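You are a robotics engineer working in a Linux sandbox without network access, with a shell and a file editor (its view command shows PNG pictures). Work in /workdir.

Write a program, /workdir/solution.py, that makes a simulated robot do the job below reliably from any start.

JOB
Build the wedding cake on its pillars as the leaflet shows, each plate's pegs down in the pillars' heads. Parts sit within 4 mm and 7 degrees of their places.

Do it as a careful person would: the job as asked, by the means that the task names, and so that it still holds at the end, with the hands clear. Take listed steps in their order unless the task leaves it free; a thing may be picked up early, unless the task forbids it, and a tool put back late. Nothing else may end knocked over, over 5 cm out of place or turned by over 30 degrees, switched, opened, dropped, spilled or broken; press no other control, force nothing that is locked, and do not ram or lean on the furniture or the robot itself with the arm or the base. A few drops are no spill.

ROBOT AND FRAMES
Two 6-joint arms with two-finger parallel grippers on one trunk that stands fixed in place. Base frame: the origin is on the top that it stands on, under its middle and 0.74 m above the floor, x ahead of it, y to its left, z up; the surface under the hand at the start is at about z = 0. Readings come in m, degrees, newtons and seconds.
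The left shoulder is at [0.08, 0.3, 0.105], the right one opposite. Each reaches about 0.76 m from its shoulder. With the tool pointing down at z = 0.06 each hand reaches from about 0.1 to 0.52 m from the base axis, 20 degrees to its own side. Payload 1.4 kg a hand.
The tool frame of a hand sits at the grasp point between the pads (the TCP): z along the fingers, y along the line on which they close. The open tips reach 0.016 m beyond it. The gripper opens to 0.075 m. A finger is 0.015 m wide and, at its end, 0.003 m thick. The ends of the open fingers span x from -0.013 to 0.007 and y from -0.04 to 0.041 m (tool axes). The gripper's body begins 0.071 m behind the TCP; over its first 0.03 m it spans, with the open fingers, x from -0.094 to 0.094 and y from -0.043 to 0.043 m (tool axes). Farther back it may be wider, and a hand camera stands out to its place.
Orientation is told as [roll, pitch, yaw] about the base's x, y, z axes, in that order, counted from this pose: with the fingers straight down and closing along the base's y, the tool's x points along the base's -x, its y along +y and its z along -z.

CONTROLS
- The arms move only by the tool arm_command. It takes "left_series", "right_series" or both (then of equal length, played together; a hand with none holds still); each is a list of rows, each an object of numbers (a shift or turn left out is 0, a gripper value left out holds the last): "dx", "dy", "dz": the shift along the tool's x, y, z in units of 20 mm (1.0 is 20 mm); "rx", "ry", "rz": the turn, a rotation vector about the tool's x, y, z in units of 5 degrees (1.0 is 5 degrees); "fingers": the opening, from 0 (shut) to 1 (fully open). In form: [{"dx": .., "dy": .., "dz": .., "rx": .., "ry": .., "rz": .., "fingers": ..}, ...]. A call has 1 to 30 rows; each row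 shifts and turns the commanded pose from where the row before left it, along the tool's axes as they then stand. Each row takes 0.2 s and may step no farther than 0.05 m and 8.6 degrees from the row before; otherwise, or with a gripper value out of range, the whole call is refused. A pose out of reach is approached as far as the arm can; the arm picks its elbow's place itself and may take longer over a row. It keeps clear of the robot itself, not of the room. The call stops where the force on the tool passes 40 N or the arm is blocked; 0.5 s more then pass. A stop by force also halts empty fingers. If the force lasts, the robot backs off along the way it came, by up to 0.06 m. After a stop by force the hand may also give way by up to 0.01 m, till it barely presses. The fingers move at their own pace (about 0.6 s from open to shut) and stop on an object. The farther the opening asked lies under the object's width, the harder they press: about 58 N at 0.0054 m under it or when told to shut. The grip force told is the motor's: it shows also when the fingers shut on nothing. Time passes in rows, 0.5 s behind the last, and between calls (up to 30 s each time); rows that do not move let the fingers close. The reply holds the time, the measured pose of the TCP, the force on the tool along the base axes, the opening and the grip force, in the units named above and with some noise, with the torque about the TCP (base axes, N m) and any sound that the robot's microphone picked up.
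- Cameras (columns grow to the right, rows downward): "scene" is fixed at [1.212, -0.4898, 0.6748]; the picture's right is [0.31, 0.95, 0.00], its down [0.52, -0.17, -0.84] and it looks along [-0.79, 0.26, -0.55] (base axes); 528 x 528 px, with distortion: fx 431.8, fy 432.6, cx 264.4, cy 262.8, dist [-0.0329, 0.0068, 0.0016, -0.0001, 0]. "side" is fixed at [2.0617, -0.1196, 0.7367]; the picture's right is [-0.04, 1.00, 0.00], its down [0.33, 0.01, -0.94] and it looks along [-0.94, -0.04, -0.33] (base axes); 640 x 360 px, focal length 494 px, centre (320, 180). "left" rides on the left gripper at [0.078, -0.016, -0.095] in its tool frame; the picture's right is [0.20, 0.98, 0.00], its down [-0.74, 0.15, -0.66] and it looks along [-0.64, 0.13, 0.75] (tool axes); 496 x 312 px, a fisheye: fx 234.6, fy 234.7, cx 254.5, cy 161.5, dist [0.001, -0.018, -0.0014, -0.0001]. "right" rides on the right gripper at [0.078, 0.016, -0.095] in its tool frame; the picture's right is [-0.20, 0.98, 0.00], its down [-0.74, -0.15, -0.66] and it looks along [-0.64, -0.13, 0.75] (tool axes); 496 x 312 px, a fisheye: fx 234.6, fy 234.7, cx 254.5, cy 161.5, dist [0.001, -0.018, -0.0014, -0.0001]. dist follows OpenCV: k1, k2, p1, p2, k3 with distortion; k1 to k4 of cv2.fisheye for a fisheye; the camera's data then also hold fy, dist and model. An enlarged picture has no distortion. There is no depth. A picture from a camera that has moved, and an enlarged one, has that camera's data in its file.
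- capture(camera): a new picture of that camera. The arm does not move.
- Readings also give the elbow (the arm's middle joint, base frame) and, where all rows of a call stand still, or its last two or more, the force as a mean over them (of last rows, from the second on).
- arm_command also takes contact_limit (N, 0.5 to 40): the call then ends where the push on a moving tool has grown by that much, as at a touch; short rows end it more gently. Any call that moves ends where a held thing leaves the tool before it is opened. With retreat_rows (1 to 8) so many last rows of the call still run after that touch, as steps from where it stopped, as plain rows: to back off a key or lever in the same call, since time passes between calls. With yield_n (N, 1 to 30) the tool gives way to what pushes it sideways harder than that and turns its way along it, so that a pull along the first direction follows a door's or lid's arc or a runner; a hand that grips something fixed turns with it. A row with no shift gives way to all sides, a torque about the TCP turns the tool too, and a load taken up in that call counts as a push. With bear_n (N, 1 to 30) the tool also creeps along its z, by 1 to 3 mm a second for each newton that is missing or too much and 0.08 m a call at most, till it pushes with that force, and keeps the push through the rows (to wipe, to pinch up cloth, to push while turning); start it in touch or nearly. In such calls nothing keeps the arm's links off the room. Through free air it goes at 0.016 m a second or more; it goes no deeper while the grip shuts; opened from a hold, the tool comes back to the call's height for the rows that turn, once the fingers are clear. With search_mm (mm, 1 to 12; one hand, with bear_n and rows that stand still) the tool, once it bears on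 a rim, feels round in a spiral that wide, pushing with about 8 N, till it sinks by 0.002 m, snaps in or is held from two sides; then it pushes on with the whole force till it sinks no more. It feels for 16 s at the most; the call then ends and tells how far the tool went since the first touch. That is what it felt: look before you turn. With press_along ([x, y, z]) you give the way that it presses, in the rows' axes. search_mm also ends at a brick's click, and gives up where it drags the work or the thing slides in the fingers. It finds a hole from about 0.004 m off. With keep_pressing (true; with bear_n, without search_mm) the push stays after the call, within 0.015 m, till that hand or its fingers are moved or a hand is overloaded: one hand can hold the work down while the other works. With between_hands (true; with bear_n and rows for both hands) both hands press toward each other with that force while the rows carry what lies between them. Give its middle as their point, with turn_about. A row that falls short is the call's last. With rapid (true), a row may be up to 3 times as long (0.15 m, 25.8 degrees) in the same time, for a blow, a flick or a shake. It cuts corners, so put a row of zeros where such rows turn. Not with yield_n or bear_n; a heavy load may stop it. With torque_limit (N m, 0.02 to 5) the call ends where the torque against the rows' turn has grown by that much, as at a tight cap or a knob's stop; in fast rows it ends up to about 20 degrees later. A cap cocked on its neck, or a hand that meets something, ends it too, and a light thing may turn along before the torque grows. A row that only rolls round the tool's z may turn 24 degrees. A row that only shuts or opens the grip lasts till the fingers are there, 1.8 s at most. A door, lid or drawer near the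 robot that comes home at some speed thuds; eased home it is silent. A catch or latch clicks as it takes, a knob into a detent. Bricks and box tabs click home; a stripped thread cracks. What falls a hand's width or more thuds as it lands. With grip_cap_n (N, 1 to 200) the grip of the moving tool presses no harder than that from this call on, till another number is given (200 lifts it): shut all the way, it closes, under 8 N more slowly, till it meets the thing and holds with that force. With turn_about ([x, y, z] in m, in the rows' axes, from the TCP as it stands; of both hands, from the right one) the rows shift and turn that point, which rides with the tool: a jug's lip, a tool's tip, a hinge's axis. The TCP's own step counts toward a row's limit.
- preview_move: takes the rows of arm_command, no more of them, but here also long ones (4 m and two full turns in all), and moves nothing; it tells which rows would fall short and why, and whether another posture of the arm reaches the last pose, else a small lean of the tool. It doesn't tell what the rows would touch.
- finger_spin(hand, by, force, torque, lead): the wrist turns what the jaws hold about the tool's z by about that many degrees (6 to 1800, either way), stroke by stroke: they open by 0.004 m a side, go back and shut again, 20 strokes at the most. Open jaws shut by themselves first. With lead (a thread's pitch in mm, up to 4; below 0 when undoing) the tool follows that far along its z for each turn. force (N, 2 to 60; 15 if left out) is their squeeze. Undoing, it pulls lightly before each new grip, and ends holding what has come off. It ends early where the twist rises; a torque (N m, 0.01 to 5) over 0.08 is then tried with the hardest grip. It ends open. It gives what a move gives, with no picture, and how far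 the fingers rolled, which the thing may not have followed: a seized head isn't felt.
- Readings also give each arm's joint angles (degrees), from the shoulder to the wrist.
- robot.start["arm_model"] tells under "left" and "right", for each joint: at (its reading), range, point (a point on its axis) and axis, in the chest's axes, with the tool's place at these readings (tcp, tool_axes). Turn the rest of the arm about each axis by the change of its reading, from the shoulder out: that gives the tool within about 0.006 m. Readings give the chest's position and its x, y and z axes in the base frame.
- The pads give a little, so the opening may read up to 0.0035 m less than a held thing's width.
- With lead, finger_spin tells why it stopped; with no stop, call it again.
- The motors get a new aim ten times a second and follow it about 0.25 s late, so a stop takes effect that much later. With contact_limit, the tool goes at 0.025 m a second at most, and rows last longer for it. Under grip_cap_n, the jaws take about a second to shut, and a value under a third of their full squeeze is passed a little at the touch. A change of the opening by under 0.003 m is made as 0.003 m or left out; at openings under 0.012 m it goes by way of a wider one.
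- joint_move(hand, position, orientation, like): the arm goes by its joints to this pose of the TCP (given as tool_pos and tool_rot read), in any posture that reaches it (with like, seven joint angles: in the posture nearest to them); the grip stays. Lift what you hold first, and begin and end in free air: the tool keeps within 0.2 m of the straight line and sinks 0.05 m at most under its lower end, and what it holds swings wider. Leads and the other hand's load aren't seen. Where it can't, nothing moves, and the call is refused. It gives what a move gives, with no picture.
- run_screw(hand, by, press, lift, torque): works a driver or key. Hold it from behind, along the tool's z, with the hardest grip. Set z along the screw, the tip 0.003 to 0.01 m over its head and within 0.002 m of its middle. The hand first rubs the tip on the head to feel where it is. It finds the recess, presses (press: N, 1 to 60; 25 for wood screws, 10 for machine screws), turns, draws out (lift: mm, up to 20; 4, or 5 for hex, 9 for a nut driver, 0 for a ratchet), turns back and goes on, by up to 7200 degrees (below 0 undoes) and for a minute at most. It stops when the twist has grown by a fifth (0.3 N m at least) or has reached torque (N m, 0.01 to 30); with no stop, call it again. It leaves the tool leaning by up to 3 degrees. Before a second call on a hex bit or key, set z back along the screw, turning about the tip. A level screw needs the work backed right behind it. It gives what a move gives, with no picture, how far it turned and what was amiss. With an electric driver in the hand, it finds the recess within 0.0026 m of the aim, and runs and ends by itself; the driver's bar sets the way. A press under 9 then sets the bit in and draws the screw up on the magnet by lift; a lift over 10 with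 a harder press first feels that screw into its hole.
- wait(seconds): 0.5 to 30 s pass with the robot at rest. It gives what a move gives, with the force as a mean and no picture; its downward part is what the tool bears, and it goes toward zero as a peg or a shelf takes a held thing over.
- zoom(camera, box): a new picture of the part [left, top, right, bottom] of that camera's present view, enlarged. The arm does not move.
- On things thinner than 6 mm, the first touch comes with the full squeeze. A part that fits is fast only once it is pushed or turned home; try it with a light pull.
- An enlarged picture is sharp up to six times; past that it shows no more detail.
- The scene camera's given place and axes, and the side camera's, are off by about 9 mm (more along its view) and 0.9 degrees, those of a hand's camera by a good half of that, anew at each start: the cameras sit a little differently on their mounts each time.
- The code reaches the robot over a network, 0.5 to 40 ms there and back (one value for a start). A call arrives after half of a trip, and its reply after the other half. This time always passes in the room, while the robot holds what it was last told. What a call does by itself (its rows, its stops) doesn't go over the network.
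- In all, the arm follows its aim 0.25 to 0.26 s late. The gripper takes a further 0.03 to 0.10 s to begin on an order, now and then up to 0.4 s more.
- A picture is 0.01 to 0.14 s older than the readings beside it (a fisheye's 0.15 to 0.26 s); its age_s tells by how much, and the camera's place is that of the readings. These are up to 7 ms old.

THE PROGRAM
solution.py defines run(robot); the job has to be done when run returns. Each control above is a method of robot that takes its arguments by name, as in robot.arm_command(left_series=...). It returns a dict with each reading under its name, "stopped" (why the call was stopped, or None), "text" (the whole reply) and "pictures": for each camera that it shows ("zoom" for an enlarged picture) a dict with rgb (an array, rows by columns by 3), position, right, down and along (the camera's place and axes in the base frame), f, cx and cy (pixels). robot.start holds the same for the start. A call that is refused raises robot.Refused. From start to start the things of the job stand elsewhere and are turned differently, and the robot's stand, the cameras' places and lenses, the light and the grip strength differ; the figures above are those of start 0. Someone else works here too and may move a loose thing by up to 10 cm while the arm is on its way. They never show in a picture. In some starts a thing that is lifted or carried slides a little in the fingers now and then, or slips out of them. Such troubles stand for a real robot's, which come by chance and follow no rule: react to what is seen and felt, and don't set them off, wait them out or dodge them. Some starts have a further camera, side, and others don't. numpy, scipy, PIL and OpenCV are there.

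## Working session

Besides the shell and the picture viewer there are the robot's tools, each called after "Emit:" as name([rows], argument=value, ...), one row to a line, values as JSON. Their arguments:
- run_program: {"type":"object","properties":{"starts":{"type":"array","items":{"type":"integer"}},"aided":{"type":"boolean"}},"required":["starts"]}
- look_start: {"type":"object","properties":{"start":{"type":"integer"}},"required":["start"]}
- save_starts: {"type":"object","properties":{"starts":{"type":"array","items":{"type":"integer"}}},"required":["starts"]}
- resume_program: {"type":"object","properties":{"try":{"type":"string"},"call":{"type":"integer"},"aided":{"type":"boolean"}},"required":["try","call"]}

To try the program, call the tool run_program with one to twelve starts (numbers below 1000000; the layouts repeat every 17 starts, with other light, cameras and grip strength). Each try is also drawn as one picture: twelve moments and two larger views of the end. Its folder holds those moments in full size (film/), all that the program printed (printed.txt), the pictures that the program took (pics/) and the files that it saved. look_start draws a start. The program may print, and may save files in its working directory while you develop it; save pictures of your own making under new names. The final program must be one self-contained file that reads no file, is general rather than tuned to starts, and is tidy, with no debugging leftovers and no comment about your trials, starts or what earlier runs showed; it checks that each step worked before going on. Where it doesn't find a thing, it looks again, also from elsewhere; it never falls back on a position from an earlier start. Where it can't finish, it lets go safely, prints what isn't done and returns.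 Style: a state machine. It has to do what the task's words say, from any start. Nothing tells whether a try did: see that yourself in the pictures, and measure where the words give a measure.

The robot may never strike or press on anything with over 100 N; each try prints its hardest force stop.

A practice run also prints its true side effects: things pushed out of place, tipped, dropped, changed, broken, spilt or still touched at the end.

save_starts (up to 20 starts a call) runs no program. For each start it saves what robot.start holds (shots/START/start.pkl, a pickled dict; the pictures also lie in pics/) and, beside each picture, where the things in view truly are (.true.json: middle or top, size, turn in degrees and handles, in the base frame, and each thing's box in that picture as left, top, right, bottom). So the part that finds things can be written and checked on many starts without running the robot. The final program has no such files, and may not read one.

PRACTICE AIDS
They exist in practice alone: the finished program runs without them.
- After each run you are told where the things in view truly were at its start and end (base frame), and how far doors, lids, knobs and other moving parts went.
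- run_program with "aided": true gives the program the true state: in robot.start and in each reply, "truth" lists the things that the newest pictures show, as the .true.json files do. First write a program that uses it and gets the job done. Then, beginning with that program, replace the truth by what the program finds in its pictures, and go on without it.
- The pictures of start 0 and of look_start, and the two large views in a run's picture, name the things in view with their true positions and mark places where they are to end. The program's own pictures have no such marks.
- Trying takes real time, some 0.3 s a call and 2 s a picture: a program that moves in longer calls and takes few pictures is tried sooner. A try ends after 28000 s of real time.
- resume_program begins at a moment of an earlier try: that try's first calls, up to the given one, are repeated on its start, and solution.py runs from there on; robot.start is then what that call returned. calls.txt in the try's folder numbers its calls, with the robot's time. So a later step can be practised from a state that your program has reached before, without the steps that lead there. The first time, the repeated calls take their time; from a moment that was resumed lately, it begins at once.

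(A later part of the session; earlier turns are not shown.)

```bash
cd /workdir && cat src/g_world.py src/h_pilot.py
```

```text
# ---------------------------------------------------------------- what is where

class Thing:
    """A thing of the job. It stands on the table or goes along with its carrier, a thing or an arm."""

    def __init__(self, kind, carrier=None, local=None):
        self.kind, self.carrier, self.local = kind, carrier, local

    @property
    def pose(self):
        return self.local if self.carrier is None else self.carrier.pose @ self.local

    @property
    def middle(self):
        return origin(self.pose @ frame(self.kind.middle))

    @property
    def root(self):
        return self.carrier.root if isinstance(self.carrier, Thing) else self

    def put(self, pose, carrier=None):
        self.carrier, self.local = carrier, pose if carrier is None else inv(carrier.pose) @ pose

    def lose(self):
        self.carrier = self.local = None

    def solids(self):
        pose = self.pose
        return [solid.moved(pose) for solid in self.kind.body]


def lying(view, pose):
    """The pose moved along the line of sight until it is on the table."""
    eye, at = origin(view.pose), origin(pose)
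    return standing(eye + (at - eye) * eye[2] / (eye[2] - at[2]), yaw_of(pose))


def alike(thing, pose, other):
    """Of the poses in which a thing looks as it does in this one, the nearest to the other."""
    askew = yaw_of(other) - yaw_of(pose)
    return pose @ turn(Z, askew - wrap(askew, thing.kind.symmetry))


FIRM = [0.005, 0.005, 0.1, 0.01, 0.01, 0.002]       # how far a fit may stray for a thing that stands
LOOSE = [0.05, 0.05, 0.1, 0.02, 0.02, 0.02]         # ... and where its level is in doubt


def sure(found, support=0.45):
    return found.support > support and found.count > 12


class World:
    """Keeps the poses of all things and finds them in pictures."""

    TABLE = slab([-2, -2, -1], [2, 2, 0])
    MAST = post(50 * MM, 0, 1)
    OVERVIEW = np.array([0.4, -0.22, 0.08]), 0.4
    AREA = [[x, y, 0] for x in np.arange(0.1, 0.8, 0.2) for y in np.arange(-0.7, 0.3, 0.2)]

    def __init__(self, eyes):
        self.eyes = eyes
        self.tiers = [Thing(kind) for kind in (BOTTOM, MIDDLE, TOP)]
        blocks = [Thing(kind) for kind in (PILLAR_BLOCK, TRIMMINGS_BLOCK)]
        self.parts = [Thing(kind, block, frame(at)) for block in blocks for kind, at in block.kind.parts]
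        self.leaflet = Thing(LEAFLET)
        self.standing = [self.leaflet] + self.tiers + blocks
        self.things = self.standing + self.parts
        self.ground = np.zeros((0, 2))      # points that things have stood on

    def known(self):
        return [thing for thing in self.things if thing.root.local is not None]

    def group(self, thing):
        """The thing and all that stands on it."""
        return [thing] + [member for other in self.things if other.carrier is thing for member in self.group(other)]

    def solids(self, without=()):
        return [solid for thing in self.known() if thing not in without for solid in thing.solids()]

    def stand(self, thing, pose):
        """Puts a thing on the table. Of the turns that look alike, it gets the one nearest to its last."""
        before = self.leaflet.local if thing.local is None else thing.pose
        thing.put(standing(origin(pose) * [1, 1, 0], yaw_of(pose if before is None else alike(thing, pose, before))))
        self.ground = np.concatenate([self.ground] + [solid.rims()[:, :2] for solid in thing.solids()])

    def on_table(self, points):
        hull = ConvexHull(self.ground).equations
        return (points[..., :2] @ hull[:, :2].T + hull[:, 2]).max((-1, -2)) < 0

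    def shape(self, thing):
        """The edges of a thing with all that stands on it."""
        def members(member, local):
            above = [members(other, local @ other.local) for other in self.things if other.carrier is member]
            return sum(above, [(member.kind, local)])

        group = members(thing, np.eye(4))

        def shape(eye):
            sketch = Sketch(eye)
            for kind, local in group:
                edges = kind.edges(origin(inv(local) @ frame(eye)))
                points, keep = apply(local, edges.points), True
                for other, place in group:
                    for solid in other.body if place is not local else ():
                        keep &= ~solid.grown(-1 * MM).moved(place).hides(points, eye)
                sketch.add(points, *(np.array(edges[1:3]) @ local[:3, :3].T), edges.colours, keep)
            return sketch.edges()
        return shape

    def screened(self, view, thing):
        """The view, with all other things set to hide this one."""
        view.solids = view.arms + [solid.grown(-1 * MM) for solid in self.solids(self.group(thing))]
        return view

    def view(self, thing, arm, centre, radius):
        return self.screened(self.eyes.look(arm, centre, radius), thing)

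    def unmoved(self, thing, view):
        """Whether a thing on the table shows in its place, or is too much hidden there to tell."""
        shape = self.shape(thing)
        found = fit([self.screened(view, thing)], shape, thing.pose, FIRM, (4, 3, 2))
        off, askew = apart(lying(view, found.pose), thing.pose)
        hidden = found.count <= 0.3 * len(shape(origin(inv(thing.pose) @ view.pose)).points)
        return hidden or sure(found) and off < 7 * MM and askew < 3 * DEG

    def doubtful(self):
        """The things on the table that the scene camera does not show where they are thought to be."""
        view = self.eyes.look(None, *self.OVERVIEW)
        return [thing for thing in self.standing if thing.carrier is None
                and (thing.local is None or not self.unmoved(thing, view))]

    def measure(self, thing, arm, span, spread, pose=None, turns=(0,)):
        """Looks for the thing within `span` of where it should be; gives the view and the fit."""
        pose = thing.pose if pose is None else pose
        view = self.view(thing, arm, origin(pose @ frame(thing.kind.middle)), thing.kind.reach + span)
        shape, step = self.shape(thing), max(span / 12, 1 * MM)
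        shifts = lattice(span, step, *(view.pose[:3, :2].T if arm else (X, Y)))
        starts = search(view, lambda at: view.visible(shape, at), pose @ turn(Z, np.array(turns)), shifts, step, 3)
        return view, best_fit(view, shape, starts, spread)

    def find(self, thing, arm=None, near=None):
        """Searches all the table for a thing, or a part of it; gives the view and the fit of the best match."""
        kind, step = thing.kind, min(thing.kind.reach / 10, 20 * MM)
        centre, radius = self.OVERVIEW if near is None else (near, 0.1)
        view = self.view(thing, arm, centre, radius + kind.reach)
        if isinstance(kind, Tier):
            yaws, turns = [0 if thing.local is None else yaw_of(thing.pose)], np.arange(-60, 60, 4) * DEG
        else:
            yaws, turns = np.arange(0, 360, 15) * DEG, np.add.outer((0, 180), range(-12, 13, 3)).ravel() * DEG
        poses = np.array([standing(at, yaw) for at in (self.AREA if near is None else [near * [1, 1, 0]]) for yaw in yaws])
        places = search(view, lambda at: kind.outline(origin(inv(at) @ view.pose)), poses,
                        lattice(0.1, step, X, Y), step, count=5)
        results = []
        for place in places:
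            results.append(self.measure(thing, arm, 2 * step, LOOSE, place, turns))
            if sure(results[-1][1], 0.7):
                break
        return max(results, key=lambda result: result[1].support * min(result[1].count, 60))

    def measure_held(self, thing, arm):
        """Looks for a thing in the arm's fingers, where it may have slid or swung."""
        view, shape, tool = self.view(thing, arm, thing.middle, thing.kind.reach + 10 * MM), self.shape(thing), arm.pose
        found = fit([view], shape, thing.pose, LOOSE)
        if found.support < 0.6:
            poses = tool @ turn(Y, np.arange(-24, 25, 4) * DEG) @ inv(tool) @ thing.pose
            start = search(view, lambda at: view.visible(shape, at), poses,
                           lattice(15 * MM, 1.5 * MM, tool[:3, 0], tool[:3, 2]), 1.5 * MM)[0]
            found = max(found, fit([view], shape, start, LOOSE), key=lambda each: each.support)
        return view, found

    def level_scene_camera(self, sightings):
        """Corrects the scene camera's pose so that the tiers seen by it stand flat on the table."""
        stated = self.eyes.scene
        seen = inv(stated) @ np.array([found.pose for found in sightings])
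        weights = np.array([weight_of(found, 0.5 * MM) for found in sightings])

        def misfits(values):
            x, y, yaw = values[6:].reshape(3, -1)
            misses = untwist(inv(stated @ twist(values[:6]) @ seen) @ standing(np.c_[x, y, 0 * x], yaw))
            return np.r_[(weights @ misses[..., None]).ravel(), values[:6] / np.repeat([0.015, 0.012], 3)]

        start = np.r_[np.zeros(6), origin(stated @ seen)[:, :2].T.ravel(), yaw_of(stated @ seen)]
        self.eyes.scene = stated @ twist(least_squares(misfits, start, loss="soft_l1", x_scale=0.01).x[:6])
        return self.eyes.scene @ seen


# ---------------------------------------------------------------- finding room for an arm

class Pilot:
    """Rates an arm's poses by the room round them, and finds clear ways between them."""

    PARKED = np.radians([0, -20, 70, 65, 90, 0])
    EFFORT = np.array([2, 2, 1.5, 1, 0.7, 0.4])
    LOOSE_THINGS = slab([-2, -2, -1], [2, 2, 0.09])

    def __init__(self, world, arm, other):
        self.world, self.arm, self.other = world, arm, other
        self.whim, self.chance = 0.0, np.random.default_rng(0)      # noise on the costs varies a second try

    def load(self):
        return [thing for thing in self.world.things if thing.carrier is self.arm]

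    def has_tier(self):
        return any(isinstance(thing.kind, Tier) for thing in self.load())

    def obstacles(self, without=()):
        robot = [World.MAST, self.arm.kinematics.turret] + self.other.solids()
        return robot + self.world.solids([*without, *self.load()])

    def gaps(self, q, solids, opening):
        """The room round the arm, the fingers and their load at each set of joint angles."""
        points = [finger_points(opening)] + [solid.moved(thing.local).rims() for thing in self.load()
                                             for solid in thing.kind.body + thing.kind.feet]
        points = apply(self.arm.calibration.tool(q), np.concatenate(points))
        return np.minimum(clearance(*self.arm.calibration.spheres(q), solids), clearance(points, 0, solids))

    def rate(self, paths, opening, work=(), without=(), room=20 * MM):
        """The cost of each row of tool poses; the fingers may come close to the things in `work`."""
        q = self.arm.calibration.joints(paths)
        slack = self.arm.kinematics.slack(q).min(-1)
        costs, ok = np.full(slack.shape, np.inf), slack > 3 * DEG
        if ok.any():
            q, slack = q[ok], slack[ok]
            body = clearance(*self.arm.calibration.spheres(q), [World.TABLE] + self.obstacles(without))
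            fingers = clearance(apply(paths[ok], finger_points(opening)), 0, self.obstacles([*work, *without]))
            gap = np.minimum(body, 2 * fingers).min(-1)
            wrist = norm(q[:, 0, 4:] - [np.pi / 2, 0])
            cost = np.maximum(room / np.maximum(gap, 1e-4), 1) + np.maximum(15 * DEG / slack, 1) / 2 + 0.3 * wrist
            costs[ok] = np.where(gap > 3 * MM, cost + self.whim * self.chance.random(len(cost)), np.inf)
        return costs

    def waypoints(self, start, goal):
        """Sets of joint angles above the direct way; a load keeps the tilt it would have on that way."""
        share, rise, out, nod = grid(np.linspace(0, 1, 4), (0, 0.05, 0.1, 0.17), (-0.07, 0, 0.07),
                                     (0,) if self.has_tier() else (0, 25 * DEG))
        q = start + share[:, None] * (goal - start)
        poses = self.arm.calibration.tool(q)
        nods = rot(-nod[:, None] * radial(q[:, 0] + np.pi / 2))
        q = self.arm.calibration.joints(frame(origin(poses) + rise[:, None] * Z + out[:, None] * radial(q[:, 0]),
                                              nods @ poses[:, :3, :3]))
        return q[self.arm.kinematics.slack(q) > 3 * DEG]

    def route(self, goal, opening):
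        """The shortest way to the joint angles, with as much room as can be had."""
        solids, start = [World.TABLE] + self.obstacles(), self.arm.joints
        nodes = np.r_[[start, goal], self.waypoints(start, goal)]
        gaps = self.gaps(nodes, solids, opening)
        for room in (60 * MM, 30 * MM, 12 * MM):
            lengths = cdist(nodes * self.EFFORT, nodes * self.EFFORT) + 0.1
            lengths[:, 2:][:, gaps[2:] < room] = np.inf
            needed, clear = np.minimum(gaps, room) - 4 * MM, set()
            for _ in range(120):
                before, way = dijkstra(lengths, indices=0, return_predecessors=True)[1], [1]
                if before[1] < 0:
                    break
                while way[0]:
                    way.insert(0, before[way[0]])
                for a, b in set(zip(way, way[1:])) - clear:
                    share = np.linspace(0, 1, 8 + int(8 * lengths[a, b]))
                    along = self.gaps(nodes[a] + share[:, None] * (nodes[b] - nodes[a]), solids, opening)
                    if (along < needed[a] + share ** 2 * (3 - 2 * share) * (needed[b] - needed[a])).any():
                        lengths[a, b] = np.inf
                        break
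                    clear.add((a, b))
                else:
                    return list(nodes[way[1:]])
        raise Trouble(f"there is no clear way for the {self.arm.side} arm")

    def go(self, pose, opening=None):
        self.travel(self.arm.kinematics.inverse(self.arm.reading_for(pose)), opening)

    def travel(self, goal, opening=None):
        stops = self.route(goal, max(self.arm.opening, opening or 0))
        self.arm.swing(stops, 20 * MM if self.load() else 35 * MM, opening=opening)

    def park(self):
        if np.abs(self.arm.joints - self.PARKED).max() > 5 * DEG and not self.has_tier():
            self.travel(self.PARKED)

    def withdraw(self, back):
        """Takes a hand that is close to something back, if it is empty, and up into free air."""
        arm = self.arm
        if not self.load():
            arm.rest(3, opening=arm.wide)
        if self.gaps(arm.joints, [World.TABLE] + self.obstacles(), arm.opening) < 20 * MM:
            behind = backed(arm.pose, 0 if self.load() else back)
            for pose in raised(behind, np.array([0, 0.02, 0.04, 0.06])):
                if arm.slack(pose) > 0:
                    arm.shift(pose)

    def lookouts(self, centre, count):
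        """Postures, as unlike each other as can be, from which the hand's camera sees a point."""
        ahead = centre - self.arm.kinematics.foot
        aside, tilt, roll, bearing, distance = grid(range(-50, 51, 20), (15, 35, 55, 75), range(-80, 81, 40),
                                                    (-30, 0, 30), (0.21, 0.27))
        turned = pointing(np.arctan2(ahead[1], ahead[0]) + aside * DEG, tilt * DEG, roll * DEG)
        sight = unit(np.c_[np.tan(bearing * DEG), 0 * bearing - 0.3, 0 * bearing + 1]) * distance[:, None]
        poses = frame(centre - origin(turned @ self.arm.mount @ frame(sight))) @ turned
        q = self.arm.calibration.joints(poses)
        q = q[(self.arm.kinematics.slack(q) > 8 * DEG) & (origin(poses @ self.arm.mount)[:, 2] - centre[2] > distance / 2)]
        q = q[self.gaps(q, [self.LOOSE_THINGS] + self.obstacles(), FULL_OPENING) > 50 * MM] if len(q) else q
        if not len(q):
            return []
        chosen = [q[norm(q - np.median(q, 0)).argmin()]]
        while len(chosen) < count:
            chosen.append(q[cdist(q * self.EFFORT, chosen * self.EFFORT).min(1).argmax()])
        tour = [chosen.pop(0)]
        while chosen:
            tour.append(chosen.pop(norm((chosen - tour[-1]) * self.EFFORT).argmin()))
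        return tour
```

```bash
cd /workdir && cat src/i_plans.py
```

```text
# ---------------------------------------------------------------- choosing grips

Step = namedtuple("Step", "kind carrier seat")      # seat: the place in the carrier's frame
Pick = namedtuple("Pick", "cost pilot thing grip")  # grip: the tool's pose in the thing's frame
Pinch = namedtuple("Pinch", "cost tool ahead rise")
Nudge = namedtuple("Nudge", "cost thing tool distance")

SPARE_OPENING = 14 * MM     # how much wider than a small part the fingers open
RIM_OPENING = 24 * MM       # the opening round a plate that is held level
PUSH_OPENING = 56 * MM
FINGER_TIP = FINGER[0, 0]
SKEWS = np.radians([0, 15, 30])


def seats(step):
    """The poses that a thing may end in, in its carrier's frame, and what speaks against each."""
    turns = np.arange(0, 360, 120 if isinstance(step.kind, Tier) else 10)
    if step.kind is HEART:      # it faces the front, or else one of the sides that look the same
        penalties = np.where(turns % 60, 7, np.array([0, 3, 4])[turns % 180 // 60])
    else:
        penalties = 0.5 * (turns > 0) * isinstance(step.kind, Tier)
    return frame(step.seat) @ turn(Z, turns * DEG), penalties


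def best_seat(pilot, step, thing, grip):
    """The cost and the pose of the seat that a thing is best set into with this grip."""
    places, penalties = seats(step)
    tools = step.carrier.pose @ places @ grip
    paths = raised(tools[:, None], np.array([0, 0.5, 1]) * (step.kind.depth + 40 * MM))
    if isinstance(step.kind, Tier):
        costs = pilot.rate(np.concatenate([paths, tools[:, None] @ frame([-50 * MM * Z])], 1), RIM_OPENING,
                           without=[thing])
    else:
        costs = pilot.rate(paths, step.kind.hold.width + SPARE_OPENING, [step.carrier], [thing])
    costs += penalties
    return costs.min(), places[costs.argmin()]


def plan_pick(pilots, step, things):
    """Chooses the arm, the part and the grip for a step with a small part."""
    hold, picks = step.kind.hold, []
    headings = np.arange(0, 360, 10) * DEG
    if step.kind.symmetry:
        headings = headings[np.abs(wrap(headings, step.kind.symmetry)) < 25 * DEG]
    for pilot, tilt in itertools.product(pilots, np.arange(20, 71, 10) * DEG):
        grips = frame(hold.height * Z) @ pointing(headings, tilt) @ frame(-hold.depth * Z)
        seating = [best_seat(pilot, step, things[0], grip)[0] for grip in (grips if step.kind.symmetry else grips[:1])]
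        for thing in things:
            costs = pilot.rate(raised((thing.pose @ grips)[:, None], np.array([0, 0.035, 0.07])),
                               hold.width + SPARE_OPENING, [thing.carrier], [thing]) + seating
            picks.append(Pick(costs.min() + 0.5 * abs(tilt - 35 * DEG), pilot, thing, grips[costs.argmin()]))
    return cheapest(picks, f"no grip on the {step.kind.name} can be reached")


def cheapest(options, complaint):
    best = min(options, key=lambda option: option[0])
    if not np.isfinite(best[0]):
        raise Trouble(complaint)
    return best


def pinch_opening(slope):
    """With the lower fingertip on the table, the upper one just clears the plate."""
    return (MIDDLE.deck + 1.5 * MM) / np.cos(slope) - FINGER[0, 2]


def pinch_grip(tier, slope, side, skew):
    """The tool's pose with one fingertip on the table under a tier's plate and the other at the cake.
    The fingers point past the tier's middle by `skew`, with their straight edges towards it."""
    turned, opening = pointing(0, np.pi / 2 - slope, side * np.pi / 2), pinch_opening(slope)
    up = np.sign(turned[2, 1])
    upper, lower = apply(turned, np.array([[FINGER_EDGE * (skew > 0), up * opening / 2, FINGER_TIP],
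                                           [0, -up * (opening / 2 + FINGER[0, 2]), FINGER_TIP]]))
    return frame((-tier.radius * radial(side * skew) - upper) * [1, 1, 0] - lower * Z) @ turned


def lifting(tool, ahead, rise, shares):
    """Poses on which a pinched tier is lifted while the hand comes level."""
    heading, slope = heading_of(tool), np.arcsin(-tool[2, 2])
    way = [frame(origin(tool) + share * rise * Z + share ** 2 * ahead * heading,
                 rot(np.cross(heading, Z) * slope * share) @ tool[:3, :3]) for share in shares]
    return np.stack(way, -3)


def plan_pinch(pilot, thing, slope):
    """Chooses from where to pinch a tier on the table, and how to lift it."""
    options, plans = [], [Pinch(np.inf, None, 0, 0)]
    for side, skew in itertools.product((-1, 1), SKEWS):
        tools = standing(origin(thing.pose), np.arange(-120, 121, 4) * DEG) @ pinch_grip(thing.kind, slope, side, skew)
        before = backed(tools, 22 * MM)
        costs = pilot.rate(np.stack([tools, before, raised(before, 0.04), raised(before, 0.09)], 1),
                           pinch_opening(slope), [thing], room=12 * MM)
        options += [(costs[i], tools[i]) for i in costs.argsort()[:3] if np.isfinite(costs[i])]
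    for cost, tool in sorted(options, key=lambda option: option[0])[:6]:
        ahead, rise = grid((0, 0.04, 0.08, 0.12), (0.13, 0.17, 0.21, 0.25))
        paths = lifting(tool, ahead[:, None], rise[:, None], np.linspace(0.2, 1, 5))
        costs = pilot.rate(paths, 6 * MM, without=[thing], room=12 * MM) + 8 * ahead + 6 * rise
        plans.append(Pinch(cost + costs.min(), tool, ahead[costs.argmin()], rise[costs.argmin()]))
    return min(plans, key=lambda plan: plan.cost)


def plan_nudge(pilot, wanted, slope):
    """Chooses a push with both fingertips on some tier's plate that makes room to pinch the wanted tier."""
    world, plans = pilot.world, [Nudge(np.inf, None, None, 0)]
    loose = [tier for tier in world.tiers[1:] if tier.carrier is None]
    for distance, thing, heading in itertools.product((0.04, 0.07, 0.1, 0.13, 0.16), loose, np.radians(range(-120, 121, 15))):
        start, rims = thing.pose, thing.kind.body[1].rims()
        others = [World.MAST, pilot.arm.kinematics.turret] + world.solids([thing])
        way = frame(np.linspace(0, 1, 5)[:, None] * distance * radial(heading)) @ start
        room = clearance(apply(way, rims), 0, others)
        if (min(plan.cost for plan in plans) < 5 + 30 * distance or room.min() < min(room[0] - 2 * MM, 15 * MM)
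                or not world.on_table(apply(way[-1], 0.75 * rims))):
            continue
        tips = frame([-np.sqrt(thing.kind.plate ** 2 - (PUSH_OPENING / 2) ** 2), 0, 6 * MM])
        tools = standing(origin(start), heading) @ tips @ pointing(0, np.radians([20, 35, 50])) @ frame(-FINGER_TIP * Z)
        before = backed(tools, 25 * MM)
        costs = pilot.rate(np.stack([raised(before, 0.09), before, tools, backed(tools, -distance)], 1), PUSH_OPENING,
                           without=[thing], room=12 * MM)
        if np.isfinite(costs.min()):
            thing.put(way[-1])
            cost = costs.min() + plan_pinch(pilot, wanted, slope).cost + 10 * distance
            thing.put(start)
            plans.append(Nudge(cost, thing, tools[costs.argmin()], distance))
    return min(plans, key=lambda plan: plan.cost)


def level_grip(tier, heading, roll):
    """The tool's pose with the plate of a tier between its level fingers."""
    return frame(tier.hold.height * Z) @ pointing(heading, np.pi / 2, roll) @ frame(-tier.hold.depth * Z)


def plan_handover(giver, taker, step, thing):
    """Chooses where the held tier is handed over, and the taker's grip, which suits its seat."""
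    given, near = inv(thing.local), (origin(thing.pose) + origin(step.carrier.pose)) / 2
    x, y, z, yaw = grid(np.arange(0.4, 0.66, 0.05), np.arange(-0.3, 0.11, 0.05), (0.17, 0.22, 0.27, 0.32),
                        np.arange(0, 360, 15) * DEG)
    places = standing(np.c_[x, y, z], yaw)
    room = clearance(apply(places, thing.kind.body[1].rims()), 0, giver.world.solids([thing]))
    costs = giver.rate(np.stack([places @ given, places @ given @ frame(-50 * MM * Z)], 1), RIM_OPENING, room=40 * MM)
    costs += 4 * norm(origin(places) - near) + np.where(room > 45 * MM, 0, np.inf)
    kept = costs.argsort()[:300]
    places, costs, plans = places[kept], costs[kept], [(np.inf,)]
    for heading, roll in itertools.product(np.arange(0, 360, 10) * DEG, (-90 * DEG, 90 * DEG)):
        grip = level_grip(thing.kind, heading, roll)
        if unit(origin(grip)[:2]) @ unit(origin(given)[:2]) < np.cos(100 * DEG):
            seating = best_seat(taker, step, thing, grip)[0]
            if np.isfinite(seating):
                paths = np.stack([places @ grip, places @ grip @ frame(-50 * MM * Z)], 1)
                total = costs + seating + taker.rate(paths, RIM_OPENING, without=[thing], room=40 * MM)
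                plans.append((total.min(), places[total.argmin()], grip))
    return cheapest(plans, f"there is no place to hand the {thing.kind.name} over")[1:]
```

```bash
cd /workdir && cat src/j_job.py
```

```text
# ---------------------------------------------------------------- the job

State = enum.Enum("State", "BEGIN SURVEY CALIBRATE CHOOSE PICK CLEAR_WAY NUDGE PINCH HAND_OVER SEAT CHECK INSPECT "
                           "RECOVER GIVE_UP END")


class Job:
    """The state machine. Each state is the method of its name, which returns the next state."""

    PATIENCE = 7        # troubles in one step before the job is given up

    def __init__(self, robot):
        link = Link(robot)
        self.arms = [Arm(link, "right"), Arm(link, "left")]
        self.eyes = Eyes(link, self.arms)
        self.world = World(self.eyes)
        self.pilots = [Pilot(self.world, *self.arms), Pilot(self.world, *self.arms[::-1])]
        bottom, middle, top = self.world.tiers
        self.steps = [Step(POSY, bottom, BOTTOM.sockets[3]),
                      *[Step(TALL, bottom, socket) for socket in BOTTOM.sockets[:3]],
                      Step(MIDDLE, bottom, (BOTTOM.height + TALL.height - MIDDLE.depth) * Z),
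                      *[Step(SHORT, middle, socket) for socket in MIDDLE.sockets],
                      Step(TOP, middle, (MIDDLE.height + SHORT.height - TOP.depth) * Z),
                      Step(HEART, top, TOP.sockets[0])]
        self.done = []                      # the thing that each finished step has set
        self.calibrated = []
        self.pilot = self.thing = self.plan = None      # who works on what, and how
        self.missed = None                  # a thing that a hand's camera did not find in its place
        self.troubles = self.nudges = 0
        self.regripped = False              # the heart may need a second grip to face the front

    @property
    def step(self):
        return self.steps[len(self.done)]

    def run(self):
        state = State.BEGIN
        while state is not State.END:
            for pilot in self.pilots:
                pilot.whim = 0.3 * max(self.troubles - 1, 0)
            try:
                state = getattr(self, state.name.lower())()
            except Trouble as trouble:
                print(f"Trouble in {state.name}: {trouble}.")
                self.troubles += 1
                state = State.RECOVER if self.troubles <= self.PATIENCE else State.GIVE_UP

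    # ---- finding everything

    def begin(self):
        """Lifts both hands out of the view and levels the scene camera on the tiers."""
        for pilot in self.pilots:
            if origin(pilot.arm.pose)[2] < 0.16:
                pilot.arm.shift(raised(pilot.arm.pose, 60 * MM) @ turn(Y, -10 * DEG), 20 * MM)
            pilot.park()
        sightings = {tier: self.world.find(tier)[1] for tier in self.world.tiers}
        sightings = {tier: found for tier, found in sightings.items() if sure(found, 0.6)}
        if sightings:
            poses = self.world.level_scene_camera(list(sightings.values()))
            self.locate(self.world.leaflet)
            for tier, pose in zip(sightings, poses):
                self.world.stand(tier, pose)
        return State.SURVEY

    def searches(self, thing):
        """Ever wider searches for a thing on the table, at last with the hands' cameras."""
        places = np.array(World.AREA, float)
        if thing.local is not None:
            yield self.world.measure(thing, None, 6 * MM, FIRM)
            places = [origin(thing.pose)]
        yield self.world.find(thing)
        for place, pilot in itertools.product(places, self.pilots):
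            for q in [] if pilot.has_tier() else pilot.lookouts(place + 50 * MM * Z, 2):
                pilot.travel(q)
                pilot.arm.rest()
                yield self.world.find(thing, pilot.arm, place + thing.kind.middle)
            pilot.park()

    def locate(self, thing):
        for view, found in self.searches(thing):
            if sure(found, 0.52):
                self.world.stand(thing, lying(view, found.pose))
                return
        raise Trouble(f"the {thing.kind.name} is not to be seen")

    def survey(self):
        """Parks the hands and finds anew whatever is not in its place."""
        for pilot in self.pilots:
            pilot.park()
        doubtful = self.world.doubtful()
        for thing in self.world.standing:
            if thing in doubtful or thing is self.missed:
                self.locate(thing)
        self.missed = None
        return State.CALIBRATE if len(self.calibrated) < len(self.pilots) else State.CHOOSE

    def calibrate(self):
        """Looks at the bottom tier and at the fingers from many postures of one arm."""
        pilot, bottom = self.pilots[len(self.calibrated)], self.world.tiers[0]
        arm, tier_views, finger_views = pilot.arm, 0, 0
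        arm.calibration, before = Calibration(arm.kinematics), bottom.pose
        for q in pilot.lookouts(bottom.middle + 25 * MM * Z, 8):
            pilot.travel(q, FULL_OPENING)
            arm.rest()
            view, found = self.world.measure(bottom, arm, (30 if tier_views else 70) * MM, [0.1] * 3 + [0.02] * 3)
            if sure(found, 0.6):
                arm.calibration.add(view, found, bottom.pose)
                tier_views += 1
            if finger_views < 3:
                view = self.eyes.look(arm, origin(arm.pose), 55 * MM)
                view.solids = []
                found = fit([view], finger_edges(arm.opening), arm.pose, [0.01] * 3 + [0.004] * 3, (24, 16, 10, 6, 3, 2))
                if sure(found, 0.6):
                    arm.calibration.add(view, found)
                    finger_views += 1
        pilot.park()
        self.locate(bottom)
        off, askew = apart(before, bottom.pose)
        if off > 2 * MM or askew > 1.5 * DEG:
            raise Trouble("the bottom tier was moved during the calibration")
        if tier_views < 6 or not finger_views:
            raise Trouble(f"the {arm.side} hand's camera showed too little for a calibration")
        self.calibrated.append(pilot)
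        return State.SURVEY

    def choose(self):
        if len(self.done) == len(self.steps):
            return State.INSPECT
        if self.pilots[0].has_tier():
            return State.HAND_OVER
        if any(pilot.load() for pilot in self.pilots):
            return State.SEAT
        return State.CLEAR_WAY if isinstance(self.step.kind, Tier) else State.PICK

    def watch(self):
        """Makes sure that nothing was moved while the hand was on its way."""
        for thing in self.world.doubtful():
            view, found = self.world.find(thing)
            if sure(found, 0.6) and apart(lying(view, found.pose), thing.pose)[0] > 10 * MM:
                raise Trouble(f"the {thing.kind.name} has been moved")

    def sight(self, thing, arm, span=10 * MM):
        """Takes over a thing's pose as the hand's camera sees it."""
        arm.rest()
        found = self.world.measure(thing, arm, span, [0.01, 0.01, 0.1, 0.01, 0.01, 0.005])[1]
        if not sure(found):
            self.missed = thing.root if thing.root.carrier is None else None
            raise Trouble(f"the {thing.kind.name} is not where it was")
        thing.put(found.pose, thing.carrier)

    def sight_held(self, thing, arm):
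        found = self.world.measure_held(thing, arm)[1]
        if not arm.holds(thing.kind.hold.width) or not sure(found):
            raise Trouble(f"the {thing.kind.name} is not to be seen in the fingers")
        thing.put(found.pose, arm)

    # ---- taking a thing up

    @staticmethod
    def grasp(arm, thing):
        arm.rest(6, opening=0, grip_cap_n=thing.kind.hold.force)
        if not arm.holds(thing.kind.hold.width):
            raise Trouble(f"the fingers did not close on the {thing.kind.name}")
        thing.put(thing.pose, arm)

    def pick(self):
        """Draws a small part out of its block."""
        free = [part for part in self.world.parts if part.kind is self.step.kind and part not in self.done]
        _, self.pilot, self.thing, grip = plan_pick(self.pilots, self.step, free)
        arm, part = self.pilot.arm, self.thing
        self.pilot.go(raised(part.pose @ grip, 70 * MM), part.kind.hold.width + SPARE_OPENING)
        self.watch()
        for height, span in ((70 * MM, 20 * MM), (38 * MM, 8 * MM)):
            arm.approach([raised(part.pose @ grip, height)])
            self.sight(part.carrier, arm, span)
        tool = part.pose @ grip
        arm.approach(raised(tool, np.array([30, 12, 0]) * MM))
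        self.grasp(arm, part)
        arm.shift(raised(tool, 30 * MM), 6 * MM)
        arm.shift(raised(tool, 70 * MM))
        arm.rest()
        self.sight_held(part, arm)
        return State.SEAT

    def come_down(self, tier, tool, back, opening):
        """Brings the fingers down to the table before a tier; gives the tool's pose, corrected by sight."""
        arm, offset = self.pilot.arm, frame(-origin(tier.pose)) @ tool
        self.pilot.go(raised(backed(tool, back), 90 * MM), opening)
        self.watch()
        for height, span in ((90 * MM, 20 * MM), (30 * MM, 10 * MM)):
            arm.approach([raised(backed(tool, back), height)])
            self.sight(tier, arm, span)
            tool = frame(origin(tier.pose)) @ offset
        arm.approach(raised(backed(tool, back), np.array([8, 2]) * MM))
        return tool

    def clear_way(self):
        """Finds the flattest pinch on the next tier, after pushing a tier aside where that helps."""
        self.pilot, self.thing = self.pilots[0], next(t for t in self.world.tiers if t.kind is self.step.kind)
        for slope in np.radians([25, 30, 35, 40]):
            self.plan = plan_pinch(self.pilot, self.thing, slope)
            if np.isfinite(self.plan.cost):
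                return State.PINCH
            if self.nudges < 4:
                self.plan = plan_nudge(self.pilot, self.thing, slope)
                if np.isfinite(self.plan.cost):
                    return State.NUDGE
        raise Trouble(f"the {self.thing.kind.name}'s plate cannot be reached")

    def nudge(self):
        """Pushes a tier along the table by its plate."""
        arm, (_, tier, tool, distance) = self.pilot.arm, self.plan
        self.nudges += 1
        end = backed(self.come_down(tier, tool, 25 * MM, PUSH_OPENING), -distance)
        self.missed = tier
        arm.approach([backed(end, distance / 2), end])
        tier.put(frame(distance * heading_of(end)) @ tier.pose)
        arm.shift(backed(end, 25 * MM))
        arm.shift(raised(backed(end, 25 * MM), 90 * MM))
        return State.SURVEY

    def pinch(self):
        """Pinches a tier's plate on the table and lifts it level."""
        arm, tier, plan = self.pilot.arm, self.thing, self.plan
        tool = self.come_down(tier, plan.tool, 22 * MM, pinch_opening(np.arcsin(-plan.tool[2, 2])))
        arm.slide(backed(tool, -3 * MM))
        self.clamp(arm, tier, tool, plan)
        self.sight_lifted(tier, arm)
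        return State.HAND_OVER

    def clamp(self, arm, tier, tool, plan):
        arm.rest(3, opening=0, grip_cap_n=200)
        if not 2.5 * MM < arm.opening < 12 * MM:
            raise Trouble(f"the fingers did not close on the {tier.kind.name}'s plate")
        way = lifting(tool, plan.ahead, plan.rise, np.linspace(0, 1, 25)[1:])
        tier.carrier, tier.local = arm, inv(way[-1]) @ frame(origin(way[-1]) - origin(tool)) @ tier.pose
        arm.play([arm.reading_for(pose) for pose in way])

    def sight_lifted(self, tier, arm):
        """Finds how a tier has come to lie in the fingers, and from its pegs how it is turned."""
        arm.rest()
        tool, pose = arm.pose, tier.pose @ frame(tier.kind.hold.height * Z)
        between = frame(-tool[:3, 1] * ((origin(pose) - origin(tool)) @ tool[:3, 1])) @ tier.pose
        view, found = self.world.measure(tier, arm, 15 * MM, LOOSE, between, np.arange(-24, 25, 6) * DEG)
        if not sure(found):
            raise Trouble(f"the {tier.kind.name} is not to be seen in the fingers")
        turns = np.radians([0, 60] if tier.kind is TOP else [0])
        pose = search(view, lambda at: view.visible(tier.kind.peg_edges, at), found.pose @ turn(Z, turns),
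                      np.zeros((1, 3)), 0.7 * MM)[0]
        tier.put(alike(tier, fit([view], tier.kind.edges, pose, LOOSE).pose, self.world.leaflet.pose), arm)

    def hand_over(self):
        """Passes the tier to the other arm, which can hold it level above the cake."""
        giver, tier = self.pilot, self.thing
        taker = next(pilot for pilot in self.pilots if pilot is not giver)
        place, grip = plan_handover(giver, taker, self.step, tier)
        giver.go(place @ inv(tier.local))
        giver.arm.rest()
        self.sight_held(tier, giver.arm)
        sag = origin(giver.arm.command)[2] - origin(giver.arm.reading)[2]
        taker.go(tier.pose @ grip @ frame(-55 * MM * Z), RIM_OPENING)
        for back, span in ((55 * MM, 25 * MM), (24 * MM, 8 * MM)):
            taker.arm.approach([tier.pose @ grip @ frame(-back * Z)])
            self.sight(tier, taker.arm, span)
        taker.arm.approach(tier.pose @ grip @ frame(np.outer([-10 * MM, 0], Z)))
        self.grasp(taker.arm, tier)
        self.pilot = taker
        taker.arm.line(raised(taker.arm.command, sag), 5 * MM)
        giver.arm.relax()
        giver.arm.rest(3, opening=RIM_OPENING + 8 * MM)
        giver.arm.shift(giver.arm.pose @ frame(-50 * MM * Z))
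        giver.park()
        return State.SEAT

    # ---- setting a thing down

    def seat(self):
        """Carries the thing over its seat, lines it up under the hand's camera and lets it down."""
        arm, thing, step = self.pilot.arm, self.thing, self.step
        cost, seat = best_seat(self.pilot, step, thing, inv(thing.local))
        if not np.isfinite(cost):
            raise Trouble(f"the {thing.kind.name}'s seat cannot be reached")

        def tool(height):
            return step.carrier.pose @ raised(seat, height) @ inv(thing.local)

        depth = thing.kind.depth
        self.pilot.go(tool(depth + 40 * MM))
        for gap in np.array([25, 5, 5, 5, 5, 5]) * MM:
            arm.approach([tool(depth + gap)])
            self.sight(step.carrier, arm, gap + 2 * MM)
            self.sight_held(thing, arm)
            if not thing.kind.symmetry:
                seat = seat @ turn(Z, yaw_of(inv(step.carrier.pose @ seat) @ thing.pose))
            off, askew = apart(step.carrier.pose @ raised(seat, depth + 5 * MM), thing.pose)
            if off < 1.5 * MM and askew < 1.5 * DEG:
                break
        else:
            raise Trouble(f"the {thing.kind.name} cannot be lined up over its seat")
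        arm.lower([tool(height) for height in np.linspace(depth, 1 * MM, 2 + int(depth / (8 * MM)))])
        arm.relax()
        thing.put(step.carrier.pose @ seat, step.carrier)
        if isinstance(thing.kind, Tier):
            arm.rest(3, opening=RIM_OPENING)
            arm.shift(arm.pose @ frame(-50 * MM * Z))
        else:
            arm.rest(3, opening=thing.kind.hold.width + SPARE_OPENING)
            arm.shift(raised(arm.pose, 60 * MM))
        return State.CHECK

    def check(self):
        """Makes sure with the hand's camera that the thing sits in its place."""
        arm, thing = self.pilot.arm, self.thing
        self.sight(thing.carrier, arm)
        view, found = self.world.measure(thing, arm, 4 * MM, [0.03, 0.03, 0.05, 0.003, 0.003, 0.003])
        middle = origin(found.pose @ frame(thing.kind.middle))
        aside = norm(np.cross(middle - thing.middle, unit(middle - origin(view.pose))))
        if not sure(found) or aside > 3 * MM or apart(found.pose, thing.pose)[1] > 5 * DEG:
            raise Trouble(f"the {thing.kind.name} does not sit in its place")
        if isinstance(thing.kind, Tier):
            thing.put(alike(thing, found.pose, thing.carrier.pose), thing.carrier)
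        if thing.kind is HEART and abs(wrap(yaw_of(thing.local), HEART.symmetry)) > 5 * DEG and not self.regripped:
            self.regripped = True
            return State.SURVEY
        self.done.append(thing)
        self.troubles = self.nudges = 0
        return State.SURVEY

    def inspect(self):
        print("The cake is built.")
        return State.END

    # ---- troubles

    def recover(self):
        """Notes what has left the fingers and takes the hands into free air."""
        for pilot in self.pilots:
            for thing in pilot.load():
                if not pilot.arm.holds(thing.kind.hold.width):
                    thing.lose()
        at_plate = len(self.done) < len(self.steps) and isinstance(self.step.kind, Tier)
        for pilot in sorted(self.pilots, key=lambda pilot: len(pilot.load())):
            pilot.withdraw(25 * MM if at_plate else 0)
        if any(part.local is None for part in self.world.parts):
            return State.GIVE_UP
        return State.SURVEY

    def give_up(self):
        print("Not done: " + ", ".join(step.kind.name for step in self.steps[len(self.done):]))
        return State.END


def run(robot):
    Job(robot).run()
```

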